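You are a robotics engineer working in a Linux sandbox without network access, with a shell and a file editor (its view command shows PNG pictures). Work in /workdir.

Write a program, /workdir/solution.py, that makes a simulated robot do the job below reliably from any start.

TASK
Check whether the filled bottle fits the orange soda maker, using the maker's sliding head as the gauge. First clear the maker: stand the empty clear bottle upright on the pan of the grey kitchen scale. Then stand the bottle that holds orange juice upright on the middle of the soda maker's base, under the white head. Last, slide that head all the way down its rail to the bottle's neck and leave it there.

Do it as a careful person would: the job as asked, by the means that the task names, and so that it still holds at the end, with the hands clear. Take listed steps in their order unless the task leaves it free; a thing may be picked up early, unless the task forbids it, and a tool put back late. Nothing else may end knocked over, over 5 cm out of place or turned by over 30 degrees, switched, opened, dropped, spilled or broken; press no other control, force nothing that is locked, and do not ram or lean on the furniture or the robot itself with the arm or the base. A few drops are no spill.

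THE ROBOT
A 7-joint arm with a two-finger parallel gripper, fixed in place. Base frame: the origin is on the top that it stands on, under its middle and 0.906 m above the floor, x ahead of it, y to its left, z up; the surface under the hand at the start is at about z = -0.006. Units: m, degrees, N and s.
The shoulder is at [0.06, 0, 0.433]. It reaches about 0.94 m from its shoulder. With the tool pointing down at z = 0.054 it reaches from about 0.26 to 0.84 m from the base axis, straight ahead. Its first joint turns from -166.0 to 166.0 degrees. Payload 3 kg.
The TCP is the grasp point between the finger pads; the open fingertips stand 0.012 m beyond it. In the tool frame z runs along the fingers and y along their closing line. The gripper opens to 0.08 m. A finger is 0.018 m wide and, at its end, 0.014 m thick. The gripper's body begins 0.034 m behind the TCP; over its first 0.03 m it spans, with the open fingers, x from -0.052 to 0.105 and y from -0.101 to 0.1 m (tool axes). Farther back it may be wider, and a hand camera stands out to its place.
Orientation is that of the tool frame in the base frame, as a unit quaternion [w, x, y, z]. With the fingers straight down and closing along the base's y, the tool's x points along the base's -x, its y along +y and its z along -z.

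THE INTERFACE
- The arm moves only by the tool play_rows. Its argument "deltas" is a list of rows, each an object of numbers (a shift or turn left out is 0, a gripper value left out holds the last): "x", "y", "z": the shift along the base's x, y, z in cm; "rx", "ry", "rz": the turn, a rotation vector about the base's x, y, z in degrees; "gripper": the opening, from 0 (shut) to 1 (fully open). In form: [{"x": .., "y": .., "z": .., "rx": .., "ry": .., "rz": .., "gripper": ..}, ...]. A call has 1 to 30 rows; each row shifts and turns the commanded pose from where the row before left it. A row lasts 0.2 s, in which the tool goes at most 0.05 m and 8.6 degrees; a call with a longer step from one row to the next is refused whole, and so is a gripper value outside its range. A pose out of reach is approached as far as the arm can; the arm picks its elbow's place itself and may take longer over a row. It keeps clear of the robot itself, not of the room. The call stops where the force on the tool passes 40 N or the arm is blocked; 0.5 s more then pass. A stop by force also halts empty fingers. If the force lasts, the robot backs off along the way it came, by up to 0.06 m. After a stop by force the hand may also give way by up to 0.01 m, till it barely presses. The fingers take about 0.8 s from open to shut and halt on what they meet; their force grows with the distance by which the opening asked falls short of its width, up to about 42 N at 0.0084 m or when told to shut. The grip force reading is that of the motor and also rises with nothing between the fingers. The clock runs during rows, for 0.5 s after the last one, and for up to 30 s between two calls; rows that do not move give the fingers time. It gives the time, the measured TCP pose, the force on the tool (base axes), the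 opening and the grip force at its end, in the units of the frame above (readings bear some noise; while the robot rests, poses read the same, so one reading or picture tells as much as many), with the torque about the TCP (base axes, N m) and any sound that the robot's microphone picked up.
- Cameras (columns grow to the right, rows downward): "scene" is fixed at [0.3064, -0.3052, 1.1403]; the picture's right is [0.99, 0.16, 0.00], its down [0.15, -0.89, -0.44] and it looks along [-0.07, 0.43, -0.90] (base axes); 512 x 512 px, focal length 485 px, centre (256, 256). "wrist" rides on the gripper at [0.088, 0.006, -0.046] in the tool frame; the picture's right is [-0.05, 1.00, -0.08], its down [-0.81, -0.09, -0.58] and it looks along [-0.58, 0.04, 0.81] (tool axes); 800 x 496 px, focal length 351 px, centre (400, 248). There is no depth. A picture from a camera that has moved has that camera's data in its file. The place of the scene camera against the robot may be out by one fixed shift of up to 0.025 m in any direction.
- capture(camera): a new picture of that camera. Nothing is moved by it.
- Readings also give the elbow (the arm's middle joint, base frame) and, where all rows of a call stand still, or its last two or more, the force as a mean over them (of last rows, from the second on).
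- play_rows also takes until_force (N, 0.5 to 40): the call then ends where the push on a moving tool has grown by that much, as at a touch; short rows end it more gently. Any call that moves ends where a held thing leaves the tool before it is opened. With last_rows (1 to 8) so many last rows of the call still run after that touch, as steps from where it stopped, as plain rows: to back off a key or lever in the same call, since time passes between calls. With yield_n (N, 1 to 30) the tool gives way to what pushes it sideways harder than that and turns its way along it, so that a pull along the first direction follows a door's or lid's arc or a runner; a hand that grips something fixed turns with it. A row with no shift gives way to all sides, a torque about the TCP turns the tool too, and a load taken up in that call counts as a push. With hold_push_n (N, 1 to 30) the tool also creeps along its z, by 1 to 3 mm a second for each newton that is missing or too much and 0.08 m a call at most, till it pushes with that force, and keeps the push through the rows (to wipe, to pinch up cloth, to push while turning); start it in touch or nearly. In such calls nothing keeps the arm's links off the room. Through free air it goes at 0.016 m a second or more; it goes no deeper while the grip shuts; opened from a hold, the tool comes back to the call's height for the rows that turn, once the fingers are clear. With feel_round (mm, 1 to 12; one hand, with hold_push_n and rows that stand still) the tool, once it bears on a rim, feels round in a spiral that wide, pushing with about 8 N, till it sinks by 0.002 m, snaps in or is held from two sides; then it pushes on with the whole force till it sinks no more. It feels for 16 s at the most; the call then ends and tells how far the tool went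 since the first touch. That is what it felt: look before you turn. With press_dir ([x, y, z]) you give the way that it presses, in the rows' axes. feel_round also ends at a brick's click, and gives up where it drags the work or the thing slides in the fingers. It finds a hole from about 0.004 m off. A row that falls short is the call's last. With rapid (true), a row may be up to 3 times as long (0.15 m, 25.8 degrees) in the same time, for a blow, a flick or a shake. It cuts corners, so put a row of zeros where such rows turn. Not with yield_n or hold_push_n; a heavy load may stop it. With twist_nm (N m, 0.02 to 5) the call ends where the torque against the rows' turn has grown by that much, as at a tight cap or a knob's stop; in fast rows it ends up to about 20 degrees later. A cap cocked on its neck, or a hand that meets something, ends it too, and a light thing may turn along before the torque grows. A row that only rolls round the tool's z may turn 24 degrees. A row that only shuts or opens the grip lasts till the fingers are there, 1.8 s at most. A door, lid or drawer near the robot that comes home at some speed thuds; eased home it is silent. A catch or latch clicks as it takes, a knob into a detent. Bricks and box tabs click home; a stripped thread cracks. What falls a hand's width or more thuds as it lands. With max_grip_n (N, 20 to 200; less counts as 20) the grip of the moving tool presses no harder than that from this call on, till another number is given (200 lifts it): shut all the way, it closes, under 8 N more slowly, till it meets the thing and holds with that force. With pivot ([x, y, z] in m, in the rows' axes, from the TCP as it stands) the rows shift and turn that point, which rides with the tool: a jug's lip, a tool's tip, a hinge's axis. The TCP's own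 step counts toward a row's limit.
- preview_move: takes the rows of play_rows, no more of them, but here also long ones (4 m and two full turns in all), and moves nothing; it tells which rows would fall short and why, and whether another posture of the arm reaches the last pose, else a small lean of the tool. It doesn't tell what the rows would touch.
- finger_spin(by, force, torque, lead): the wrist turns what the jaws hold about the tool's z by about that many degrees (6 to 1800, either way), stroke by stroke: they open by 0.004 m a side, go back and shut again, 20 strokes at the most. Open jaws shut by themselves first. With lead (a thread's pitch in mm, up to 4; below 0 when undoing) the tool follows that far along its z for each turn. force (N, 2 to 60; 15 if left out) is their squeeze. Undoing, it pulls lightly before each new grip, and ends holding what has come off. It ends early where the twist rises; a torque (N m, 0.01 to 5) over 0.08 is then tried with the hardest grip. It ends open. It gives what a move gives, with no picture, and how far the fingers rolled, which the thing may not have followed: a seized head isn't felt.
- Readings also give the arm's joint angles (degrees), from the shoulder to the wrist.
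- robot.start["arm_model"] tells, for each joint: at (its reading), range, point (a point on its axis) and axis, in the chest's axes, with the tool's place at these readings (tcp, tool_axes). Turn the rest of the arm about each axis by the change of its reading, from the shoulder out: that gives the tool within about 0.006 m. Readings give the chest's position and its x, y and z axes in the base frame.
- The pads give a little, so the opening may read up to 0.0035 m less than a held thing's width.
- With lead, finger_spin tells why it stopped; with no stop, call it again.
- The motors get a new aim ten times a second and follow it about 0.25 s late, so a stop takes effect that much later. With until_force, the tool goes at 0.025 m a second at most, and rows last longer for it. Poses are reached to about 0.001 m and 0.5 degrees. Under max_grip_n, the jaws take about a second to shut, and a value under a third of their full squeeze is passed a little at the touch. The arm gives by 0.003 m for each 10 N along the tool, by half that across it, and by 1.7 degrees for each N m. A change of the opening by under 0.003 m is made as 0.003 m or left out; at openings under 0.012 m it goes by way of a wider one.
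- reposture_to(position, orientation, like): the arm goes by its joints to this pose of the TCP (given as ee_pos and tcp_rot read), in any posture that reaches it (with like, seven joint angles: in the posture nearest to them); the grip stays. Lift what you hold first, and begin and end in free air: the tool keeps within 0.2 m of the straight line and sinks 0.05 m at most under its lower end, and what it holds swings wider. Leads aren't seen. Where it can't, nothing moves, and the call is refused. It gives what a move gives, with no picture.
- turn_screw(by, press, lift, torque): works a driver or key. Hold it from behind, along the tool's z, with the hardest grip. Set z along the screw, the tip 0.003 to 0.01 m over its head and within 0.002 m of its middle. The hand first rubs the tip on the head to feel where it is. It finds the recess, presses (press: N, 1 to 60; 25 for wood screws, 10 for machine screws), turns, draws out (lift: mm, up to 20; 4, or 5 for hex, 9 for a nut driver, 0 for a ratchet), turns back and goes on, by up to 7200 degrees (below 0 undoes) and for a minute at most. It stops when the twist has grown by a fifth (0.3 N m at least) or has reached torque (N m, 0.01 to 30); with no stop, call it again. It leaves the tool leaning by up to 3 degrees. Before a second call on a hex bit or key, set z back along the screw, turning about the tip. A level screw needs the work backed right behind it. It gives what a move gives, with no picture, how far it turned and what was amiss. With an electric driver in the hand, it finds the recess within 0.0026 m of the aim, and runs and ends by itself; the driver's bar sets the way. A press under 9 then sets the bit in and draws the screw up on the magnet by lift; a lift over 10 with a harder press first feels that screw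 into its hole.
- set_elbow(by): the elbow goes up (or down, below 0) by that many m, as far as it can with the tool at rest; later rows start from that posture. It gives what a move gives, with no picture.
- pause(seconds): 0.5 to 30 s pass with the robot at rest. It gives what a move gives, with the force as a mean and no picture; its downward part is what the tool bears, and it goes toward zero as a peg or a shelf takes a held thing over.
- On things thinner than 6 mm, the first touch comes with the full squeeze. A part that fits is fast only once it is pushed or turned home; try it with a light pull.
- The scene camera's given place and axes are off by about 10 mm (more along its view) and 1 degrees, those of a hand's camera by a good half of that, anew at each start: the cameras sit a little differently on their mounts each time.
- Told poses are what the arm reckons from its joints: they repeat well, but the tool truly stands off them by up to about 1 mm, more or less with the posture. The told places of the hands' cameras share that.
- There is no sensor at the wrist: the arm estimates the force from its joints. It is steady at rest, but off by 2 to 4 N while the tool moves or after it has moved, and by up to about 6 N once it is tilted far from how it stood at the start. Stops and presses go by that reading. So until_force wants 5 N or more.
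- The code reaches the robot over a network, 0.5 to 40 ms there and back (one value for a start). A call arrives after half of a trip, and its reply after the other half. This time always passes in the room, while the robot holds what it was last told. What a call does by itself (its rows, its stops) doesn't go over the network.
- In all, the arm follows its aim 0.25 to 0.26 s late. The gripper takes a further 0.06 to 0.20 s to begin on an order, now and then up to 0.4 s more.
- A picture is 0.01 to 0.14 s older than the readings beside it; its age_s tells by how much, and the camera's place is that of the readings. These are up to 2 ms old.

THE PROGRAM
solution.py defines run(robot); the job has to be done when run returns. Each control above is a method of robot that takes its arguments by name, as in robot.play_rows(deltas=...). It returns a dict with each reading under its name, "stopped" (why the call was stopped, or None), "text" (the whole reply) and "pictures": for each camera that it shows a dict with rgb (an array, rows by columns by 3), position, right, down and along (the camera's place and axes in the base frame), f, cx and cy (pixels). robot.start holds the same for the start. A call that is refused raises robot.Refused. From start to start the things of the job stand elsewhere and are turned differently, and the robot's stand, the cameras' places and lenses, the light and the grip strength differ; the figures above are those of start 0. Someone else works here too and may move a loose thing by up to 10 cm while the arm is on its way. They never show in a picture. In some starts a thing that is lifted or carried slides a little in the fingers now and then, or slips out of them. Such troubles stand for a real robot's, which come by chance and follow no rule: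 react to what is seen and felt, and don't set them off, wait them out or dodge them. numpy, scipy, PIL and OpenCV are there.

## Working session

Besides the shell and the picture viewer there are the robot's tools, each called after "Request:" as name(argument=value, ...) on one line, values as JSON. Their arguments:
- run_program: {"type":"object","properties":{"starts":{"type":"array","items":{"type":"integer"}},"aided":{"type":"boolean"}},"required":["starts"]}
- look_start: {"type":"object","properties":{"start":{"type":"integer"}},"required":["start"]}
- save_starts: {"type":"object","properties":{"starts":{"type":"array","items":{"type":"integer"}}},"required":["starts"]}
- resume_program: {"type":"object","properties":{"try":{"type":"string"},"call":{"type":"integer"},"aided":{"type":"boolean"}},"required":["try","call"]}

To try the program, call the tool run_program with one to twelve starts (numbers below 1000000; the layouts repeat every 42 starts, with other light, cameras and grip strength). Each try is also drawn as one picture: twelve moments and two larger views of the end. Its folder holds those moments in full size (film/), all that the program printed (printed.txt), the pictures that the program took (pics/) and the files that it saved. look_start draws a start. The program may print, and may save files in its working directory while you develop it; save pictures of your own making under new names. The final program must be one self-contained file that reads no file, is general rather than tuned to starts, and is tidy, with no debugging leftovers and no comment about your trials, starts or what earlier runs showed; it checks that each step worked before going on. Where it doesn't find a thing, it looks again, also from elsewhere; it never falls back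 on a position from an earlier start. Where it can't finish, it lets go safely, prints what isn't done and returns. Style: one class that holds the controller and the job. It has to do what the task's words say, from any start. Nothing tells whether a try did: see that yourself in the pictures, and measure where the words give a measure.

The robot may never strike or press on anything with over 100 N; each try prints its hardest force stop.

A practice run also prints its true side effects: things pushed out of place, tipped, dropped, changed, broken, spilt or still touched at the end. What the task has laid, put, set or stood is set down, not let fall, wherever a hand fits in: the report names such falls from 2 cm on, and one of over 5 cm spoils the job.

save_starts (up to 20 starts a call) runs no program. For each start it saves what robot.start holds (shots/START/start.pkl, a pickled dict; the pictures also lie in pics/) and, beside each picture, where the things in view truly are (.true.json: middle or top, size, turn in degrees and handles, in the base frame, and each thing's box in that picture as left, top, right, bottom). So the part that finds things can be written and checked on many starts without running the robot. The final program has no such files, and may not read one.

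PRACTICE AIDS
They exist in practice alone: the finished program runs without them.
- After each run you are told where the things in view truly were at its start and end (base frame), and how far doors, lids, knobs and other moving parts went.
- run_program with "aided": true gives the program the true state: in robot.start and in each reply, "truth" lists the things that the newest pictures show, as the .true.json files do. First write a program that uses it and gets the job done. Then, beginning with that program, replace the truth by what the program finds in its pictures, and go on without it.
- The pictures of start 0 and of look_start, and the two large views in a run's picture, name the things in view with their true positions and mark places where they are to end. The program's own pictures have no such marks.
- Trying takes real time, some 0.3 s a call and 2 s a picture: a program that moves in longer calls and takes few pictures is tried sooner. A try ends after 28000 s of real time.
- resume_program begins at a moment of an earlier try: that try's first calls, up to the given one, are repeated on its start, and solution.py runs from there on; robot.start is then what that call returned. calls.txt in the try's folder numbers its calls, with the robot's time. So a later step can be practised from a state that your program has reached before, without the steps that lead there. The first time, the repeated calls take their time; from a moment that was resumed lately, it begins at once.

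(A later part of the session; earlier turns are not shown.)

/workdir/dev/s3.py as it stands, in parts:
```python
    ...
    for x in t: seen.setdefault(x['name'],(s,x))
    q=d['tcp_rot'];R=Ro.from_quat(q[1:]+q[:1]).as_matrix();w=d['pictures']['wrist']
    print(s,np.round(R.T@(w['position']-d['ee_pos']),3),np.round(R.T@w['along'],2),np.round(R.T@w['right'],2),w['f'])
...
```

View /workdir/dev/m.png

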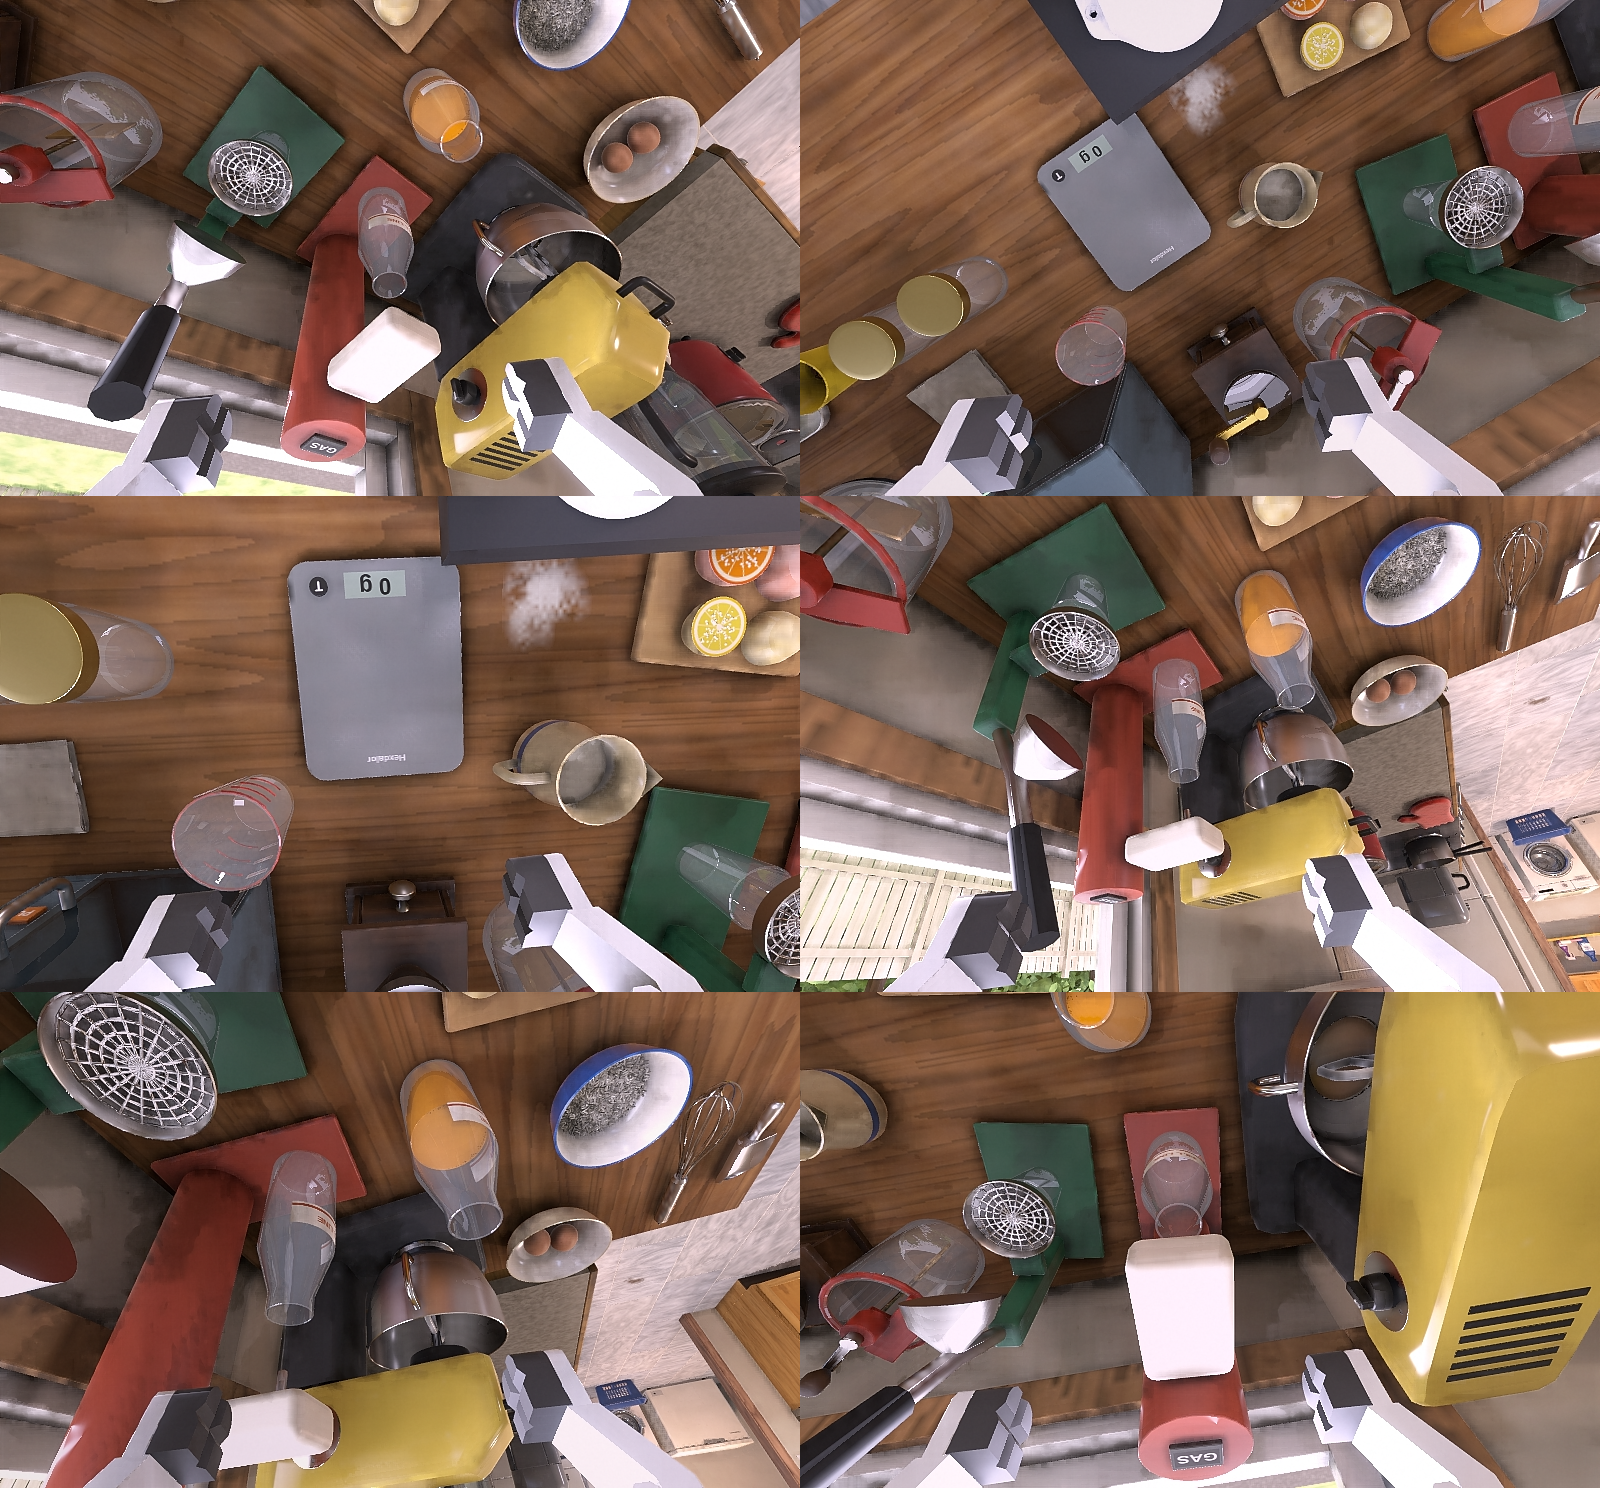

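```bash
cd /workdir; cat > dev/lib.py <<'E'
import numpy as np, cv2, pickle, json
from scipy.spatial.transform import Rotation as Ro
from scipy.optimize import least_squares
def rot(r): q=r['tcp_rot']; return Ro.from_quat(list(q[1:])+[q[0]]).as_matrix()
class View:
    def __init__(s,p):
        s.rgb=np.ascontiguousarray(p['rgb']); s.p0=np.array(p['position'],float)
        s.R0=Ro.from_matrix(np.column_stack([p['right'],p['down'],p['along']])).as_matrix()
        s.f=p['f']; s.c=np.array([p['cx'],p['cy']])-0.5; s.set(np.zeros(6))
    def set(s,m):
        s.p=s.p0+s.R0@m[:3]; s.R=s.R0@Ro.from_rotvec(m[3:6]).as_matrix()
    def proj(s,P):
        q=(np.asarray(P)-s.p)@s.R; return q[...,:2]/q[...,2:]*s.f+s.c
    def ray(s,uv):
        uv=np.asarray(uv,float); d=np.concatenate([(uv-s.c)/s.f,np.ones(uv.shape[:-1]+(1,))],-1)@s.R.T
        return d/np.linalg.norm(d,axis=-1,keepdims=True)
    def plane(s,uv,z):
        d=s.ray(uv); return s.p+d*((z-s.p[2])/d[...,2:])
def calib(V,extra=False):
    sift=cv2.SIFT_create(3000,contrastThreshold=0.015,enable_precise_upscale=True)
    F=[]
    for v in V:
        k,d=sift.detectAndCompute(cv2.cvtColor(v.rgb,cv2.COLOR_RGB2GRAY),None); F.append((np.array([x.pt for x in k]),d))
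    bf=cv2.BFMatcher(); M=[]
    for i in range(len(V)):
        for j in range(i):
            if np.linalg.norm(V[i].p0-V[j].p0)<0.03: continue
            m=[a for a,b in bf.knnMatch(F[i][1],F[j][1],k=2) if a.distance<0.75*b.distance]
            if len(m)>8: M.append([i,j,F[i][0][[a.queryIdx for a in m]],F[j][0][[a.trainIdx for a in m]]])
    f0=V[0].f
    def res(x,split=False):
        for v in V:
            v.set(x[:6])
            if extra: v.f=f0*(1+x[6])
        out=[]
        for i,j,a,b in M:
            if extra:
                un=lambda u:V[0].c+(u-V[0].c)*(1+x[7]*(((u-V[0].c)/f0)**2).sum(1,keepdims=True))
                a,b=un(a),un(b)
            ra,rb=V[i].ray(a),V[j].ray(b); t=V[i].p-V[j].p
            na,nb=np.cross(t,ra),np.cross(t,rb)
            out.append(f0*(na*rb).sum(1)/np.sqrt((na**2).sum(1)+(nb**2).sum(1)))
        return out if split else np.concatenate(out+[x[:3]/0.005*.3,x[3:6]/0.01*.3])
    x=np.zeros(8 if extra else 6)
    for th,sc in((10,2),(2,.4)):
        for m,r in zip(M,res(x,True)):
            k=abs(r)<th; m[2]=m[2][k]; m[3]=m[3][k]
        o=least_squares(res,x,loss='cauchy',f_scale=sc,x_scale=0.005); x=o.x
    r=res(x); print('n',len(r),'med',np.median(abs(r)),'x',np.round(x*1000,2),'sd',np.round(1000*0.4*np.sqrt(np.diag(np.linalg.inv(o.jac.T@o.jac))),2))
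    return x
E
cat > dev/t1.py <<'E'
from lib import *
L=pickle.load(open('../runs/003_start0/log.pkl','rb'))
V=[View(L[i][1]['pictures']['wrist']) for i in (0,1,2,3,4,5,8,9,10)]
calib(V,True)
V=[View(L[i][1]['pictures']['wrist']) for i in (0,1,2,3,4,5,8,9,10)]
calib(V[:4]);calib(V[4:])
x=calib(V)
pickle.dump(V,open('V0.pkl','wb'))
a=np.radians(-8);Rm=Ro.from_euler('z',a).as_matrix();E=np.array([0.485,0.374,0.01])
def ortho(v,O,ex,ey,xr,yr,res=0.0005):
    X,Y=np.meshgrid(np.arange(*xr,res),np.arange(*yr,res)[::-1]); uv=v.proj(O+X[...,None]*ex+Y[...,None]*ey).astype('f')
    im=cv2.remap(v.rgb[:,:,::-1],uv[...,0],uv[...,1],cv2.INTER_CUBIC); g=im.copy()
    for t in np.arange(-0.4,0.4,0.02):
        c=int(round((t-xr[0])/res)); r=int(round((yr[1]-t)/res))-1
        col=(0,255,255) if abs(round(t*100))%10==0 else (255,255,0)
        cv2.line(g,(c,0),(c,2000),col,1); cv2.line(g,(0,r),(2000,r),col,1)
        cv2.putText(im,str(round(t*100)),(c,10),0,.35,(255,255,255));cv2.putText(im,str(round(t*100)),(0,r),0,.35,(255,255,255))
    return cv2.addWeighted(im,.75,g,.25,0)
ex,ey,ez=Rm.T
r1=[ortho(V[0],E,ex,ey,(-.1,.2),(-.1,.1)),ortho(V[8],E+[0,0,.315],ex,ey,(-.06,.1),(-.1,.1)),ortho(V[8],E+[0,0,.344],ex,ey,(.06,.2),(-.1,.1))]
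Rs=Ro.from_euler('z',-1,degrees=True).as_matrix()
r1.append(ortho(V[3],np.array([.248,-.188,.012]),Rs[:,0],Rs[:,1],(-.14,.1),(-.1,.1)))
def side(v,O,xr):
    d=O-v.p;d[2]=0;d/=np.linalg.norm(d);return ortho(v,O,np.cross(d,[0,0,1]),np.array([0,0,1.]),xr,(-.04,.38))
J=np.array([.298,.346,-.006])
r2=[side(V[6],E,(-.07,.07)),side(V[6],J,(-.07,.07)),side(V[5],E,(-.07,.07)),ortho(V[5],E,ex,ez,(-.1,.22),(-.04,.38))]
a,b=np.hstack(r1),np.hstack(r2);W=max(a.shape[1],b.shape[1]);p=lambda i:np.pad(i,((0,0),(0,W-i.shape[1]),(0,0)))
cv2.imwrite('m.png',np.vstack([p(a),p(b)]))
print([v.p for v in V])
E
cd dev; time python3 t1.py
```

```text
n 983 med 0.34268518290481426 x [ -0.04  -8.59 -10.2  -11.45   7.07   7.75  16.83  -1.02] sd [0.36 0.52 0.94 0.65 0.69 0.46 1.35 0.86]
n 345 med 0.15497919400890686 x [ 5.13 -9.11 18.56  0.32  3.23 12.57] sd [1.04 1.68 2.92 2.92 1.9  1.31]
n 399 med 0.31042398785215086 x [ 8.11 -2.25  0.79  6.13 -5.23 -0.52] sd [1.19 1.62 1.23 2.   1.8  1.4 ]
n 987 med 0.3912547911579041 x [  0.83 -11.12   0.52 -12.66   5.94   9.38] sd [0.41 0.48 0.54 0.62 0.75 0.52]
[array([0.2474259 , 0.19954615, 0.53917695]), array([0.21101476, 0.04336387, 0.55571346]), array([ 0.24310126, -0.10874574,  0.52600326]), array([ 0.23004752, -0.19307233,  0.37594148]), array([0.23393687, 0.01953526, 0.45318218]), array([0.249674  , 0.08306894, 0.39629897]), array([0.2988675 , 0.1251212 , 0.37282893]), array([0.19966362, 0.39195209, 0.46212952]), array([0.32986167, 0.39869859, 0.49812005])]
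real	0m4.191s
user	0m5.721s
sys	0m0.266s
```

View /workdir/dev/m.png

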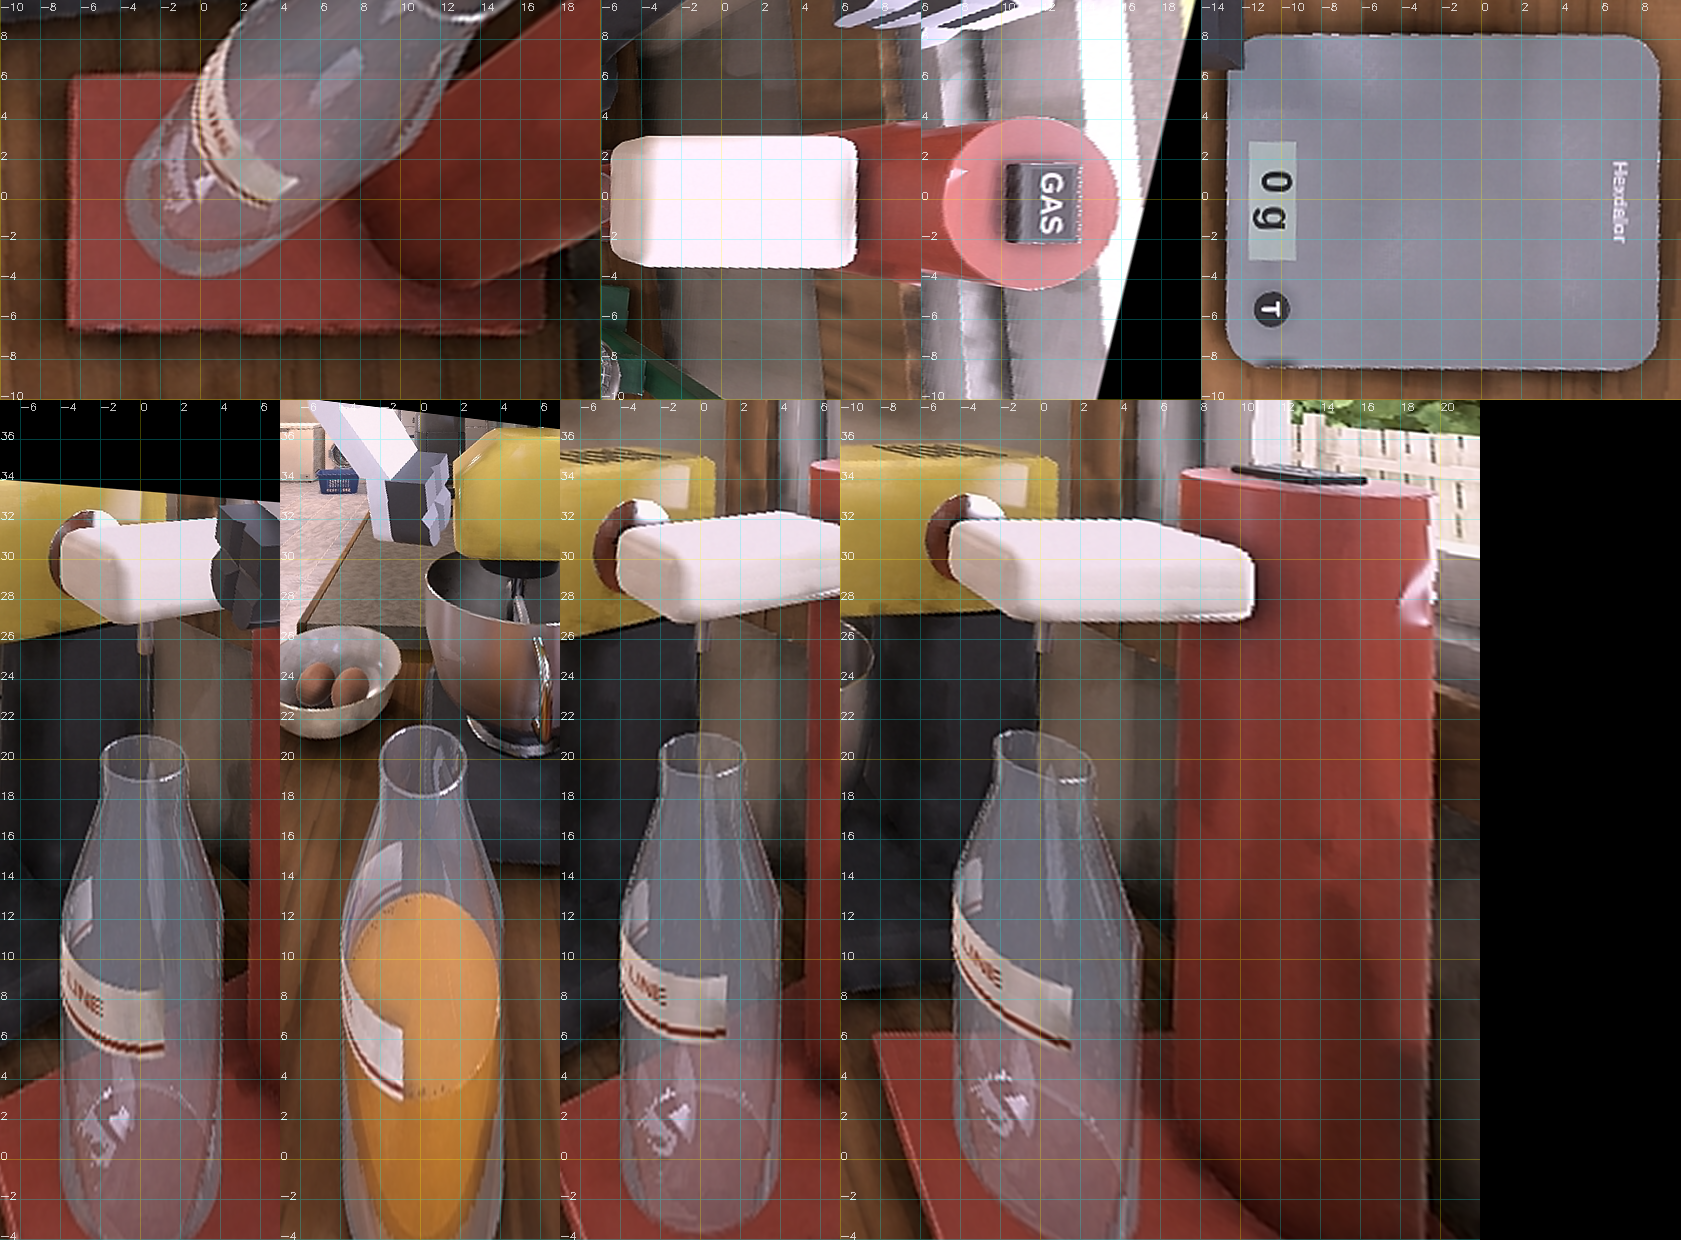

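```bash
cd /workdir; cat > dev/s4.py <<'E'
import pickle,json,numpy as np
np.set_printoptions(precision=3,suppress=True,linewidth=200)
for s in range(30):
    t=json.load(open(f'shots/{s}/pics/000_scene.true.json'))['things']+json.load(open(f'shots/{s}/pics/000_wrist.true.json'))['things']
    e=max([x for x in t if x['name']=='soda bottle'],key=lambda x:x['centre'][2]); T={x['name']:x for x in t}
    a=np.radians(e['yaw']+90);R=np.array([[np.cos(a),np.sin(a)],[-np.sin(a),np.cos(a)]]); f=lambda p:R@(np.array(p[:2])-e['centre'][:2])
    o=[s]
    for n in('citrus press lever','stand mixer head'):
        o+=[n[:6],f(T[n]['handles'][0]),f(T[n]['pivot'])] if n in T else ['-']
    if 'churn crank' in T:o+=['churn',f(T['churn crank']['pivot'])]
    o+=['scale',f(T['kitchen scale pan']['top']),T['soda maker head']['now'],T.get('citrus press lever',{}).get('now'),T.get('stand mixer head',{}).get('now')]
    print(*o)
E
python3 dev/s4.py; cd dev; cat > t2.py <<'E'
from lib import *
V=pickle.load(open('V0.pkl','rb'))
def tri(obs):
    A=0;b=0
    for v,uv in obs:
        d=v.ray(uv);P=np.eye(3)-np.outer(d,d);A=A+P;b=b+P@v.p
    return np.round(np.linalg.solve(A,b),3)
print('strainer',tri([(V[0],(251,177)),(V[2],(679,207)),(V[4],(276,146)),(V[6],(138,76)),(V[8],(213,226))]))
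print('cone',tri([(V[0],(207,243)),(V[4],(252,243)),(V[8],(152,308))]))
print('levertop',tri([(V[0],(115,402)),(V[4],(240,445))]))
print('jar',tri([(V[2],(130,305)),(V[3],(20,153))]))
print('jug',tri([(V[2],(485,195)),(V[3],(604,283))]))
print('cup',tri([(V[2],(290,350)),(V[3],(227,342))]))
print('plate corner',tri([(V[2],(318,116)),(V[3],(444,54))]))
print('pink',tri([(V[2],(580,20)),(V[3],(772,135))]))
print('mixer handle',tri([(V[0],(655,285)),(V[4],(572,330))]))
for s,uv in ((3,(92,310)),(4,(114,265)),(6,(80,293)),(7,(97,269)),(9,(35,312)),(13,(48,331)),(14,(70,283)),(15,(70,288))):
    v=View(pickle.load(open(f'../shots/{s}/start.pkl','rb'))['pictures']['scene']); print('pole',s,np.round(v.plane(uv,0.105),3))
v=View(pickle.load(open(f'../shots/6/start.pkl','rb'))['pictures']['scene']);print(np.round(v.plane([(53,393),(224,376),(213,267)],0.1),3))
ims=[]
for s,b in ((17,(140,0,340,240)),(15,(290,0,490,240)),(5,(100,0,300,240))):
    im=pickle.load(open(f'../shots/{s}/start.pkl','rb'))['pictures']['scene']['rgb'][b[1]:b[3],b[0]:b[2],::-1]; ims.append(cv2.resize(im,None,fx=2.5,fy=2.5,interpolation=cv2.INTER_CUBIC))
cv2.imwrite('m.png',np.hstack(ims))
E
python3 t2.py
```

```text
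0 - - scale [-0.156 -0.59 ] 0.0004 None None
1 citrus [ 0.074 -0.187] [ 0.173 -0.177] stand  [-0.209  0.195] [0.089 0.239] scale [-0.114 -0.61 ] 0.0004 59.9 -0.0
2 citrus [ 0.048 -0.215] [ 0.146 -0.221] stand  [-0.166  0.233] [0.135 0.225] scale [-0.243 -0.582] 0.0004 59.9 -0.0
3 citrus [ 0.003 -0.189] [ 0.1   -0.171] stand  [-0.196  0.224] [0.105 0.227] scale [-0.211 -0.565] 0.0004 59.9 -0.0
4 citrus [ 0.012 -0.218] [ 0.097 -0.17 ] - scale [-0.238 -0.556] 0.0004 59.9 None
5 citrus [ 0.052 -0.197] [ 0.15  -0.194] - scale [-0.2   -0.581] 0.0004 59.9 None
6 citrus [ 0.042 -0.197] [ 0.139 -0.175] - churn [ 0.049 -0.396] scale [-0.208 -0.578] 0.0004 59.9 None
7 - stand  [-0.193  0.204] [0.106 0.234] scale [-0.153 -0.625] 0.0004 None -0.0
8 - stand  [-0.173  0.246] [0.128 0.229] scale [-0.253 -0.569] 0.0004 None -0.0
9 citrus [ 0.062 -0.195] [ 0.159 -0.179] - churn [ 0.132 -0.387] scale [-0.18  -0.612] 0.0004 59.9 None
10 citrus [ 0.005 -0.202] [ 0.103 -0.196] stand  [-0.156  0.244] [0.142 0.205] scale [-0.286 -0.537] 0.0004 59.9 -0.0
11 citrus [ 0.041 -0.182] [ 0.138 -0.194] - scale [-0.256 -0.53 ] 0.0004 59.9 None
12 citrus [ 0.    -0.193] [ 0.096 -0.216] stand  [-0.143  0.269] [0.152 0.211] scale [-0.321 -0.52 ] 0.0004 59.9 -0.0
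13 citrus [ 0.078 -0.179] [ 0.174 -0.164] - churn [ 0.18  -0.338] scale [-0.138 -0.611] 0.0008 59.9 None
14 citrus [ 0.07 -0.18] [ 0.168 -0.175] - churn [ 0.137 -0.389] scale [-0.168 -0.565] 0.0004 59.9 None
15 citrus [ 0.046 -0.199] [ 0.144 -0.203] - churn [ 0.016 -0.381] scale [-0.234 -0.559] 0.0004 59.9 None
16 citrus [ 0.025 -0.185] [ 0.123 -0.198] stand  [-0.152  0.257] [0.147 0.217] scale [-0.277 -0.53 ] 0.0004 59.9 -0.0
17 citrus [ 0.025 -0.177] [ 0.123 -0.189] stand  [-0.154  0.266] [0.144 0.227] churn [-0.01  -0.364] scale [-0.29  -0.518] 0.0004 59.9 -0.0
18 citrus [ 0.081 -0.179] [ 0.178 -0.16 ] - churn [ 0.095 -0.382] scale [-0.108 -0.617] 0.0004 59.9 None
19 citrus [ 0.027 -0.214] [ 0.125 -0.2  ] - churn [ 0.042 -0.379] scale [-0.193 -0.624] 0.0004 59.9 None
20 citrus [ 0.056 -0.19 ] [ 0.152 -0.172] - scale [-0.189 -0.563] 0.0008 59.9 None
21 citrus [ 0.03  -0.182] [ 0.127 -0.193] - scale [-0.273 -0.535] 0.0004 59.9 None
22 citrus [ 0.034 -0.215] [ 0.129 -0.189] - churn [ 0.123 -0.393] scale [-0.168 -0.608] 0.0004 59.9 None
23 citrus [ 0.02  -0.173] [ 0.116 -0.192] stand  [-0.129  0.28 ] [0.166 0.222] scale [-0.315 -0.494] 0.0004 59.9 -0.0
24 citrus [ 0.022 -0.22 ] [ 0.12  -0.216] - churn [-0.007 -0.404] scale [-0.257 -0.59 ] 0.0004 59.9 None
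25 citrus [ 0.115 -0.189] [ 0.213 -0.204] stand  [-0.079  0.243] [0.221 0.222] scale [-0.157 -0.55 ] 0.0008 59.9 -0.0
26 citrus [ 0.013 -0.179] [ 0.11  -0.192] - churn [-0.011 -0.378] scale [-0.279 -0.549] 0.0004 59.9 None
27 citrus [ 0.032 -0.193] [ 0.13  -0.201] stand  [-0.139  0.263] [0.159 0.22 ] scale [-0.3   -0.554] 0.0004 59.9 -0.0
28 citrus [ 0.036 -0.196] [ 0.134 -0.205] - churn [ 0.007 -0.362] scale [-0.278 -0.582] 0.0004 59.9 None
29 - stand  [-0.138  0.259] [0.159 0.218] scale [-0.266 -0.531] 0.0004 None -0.0
strainer [0.481 0.177 0.114]
cone [0.49  0.171 0.25 ]
levertop [0.473 0.175 0.421]
jar [ 0.196 -0.415  0.133]
jug [ 0.331 -0.011  0.105]
cup [ 0.355 -0.33   0.09 ]
plate corner [ 0.13  -0.123  0.044]
pink [ 0.22   0.268 -0.019]
mixer handle [0.3   0.57  0.297]
pole 3 [-0.151  0.133  0.105]
pole 4 [-0.178  0.146  0.105]
pole 6 [-0.169  0.148  0.105]
pole 7 [-0.147  0.2    0.105]
pole 9 [-0.181  0.177  0.105]
pole 13 [-0.137  0.155  0.105]
pole 14 [-0.144  0.134  0.105]
pole 15 [-0.163  0.13   0.105]
[[-0.203 -0.135  0.1  ]
 [ 0.14  -0.143  0.1  ]
 [ 0.15   0.201  0.1  ]]
```

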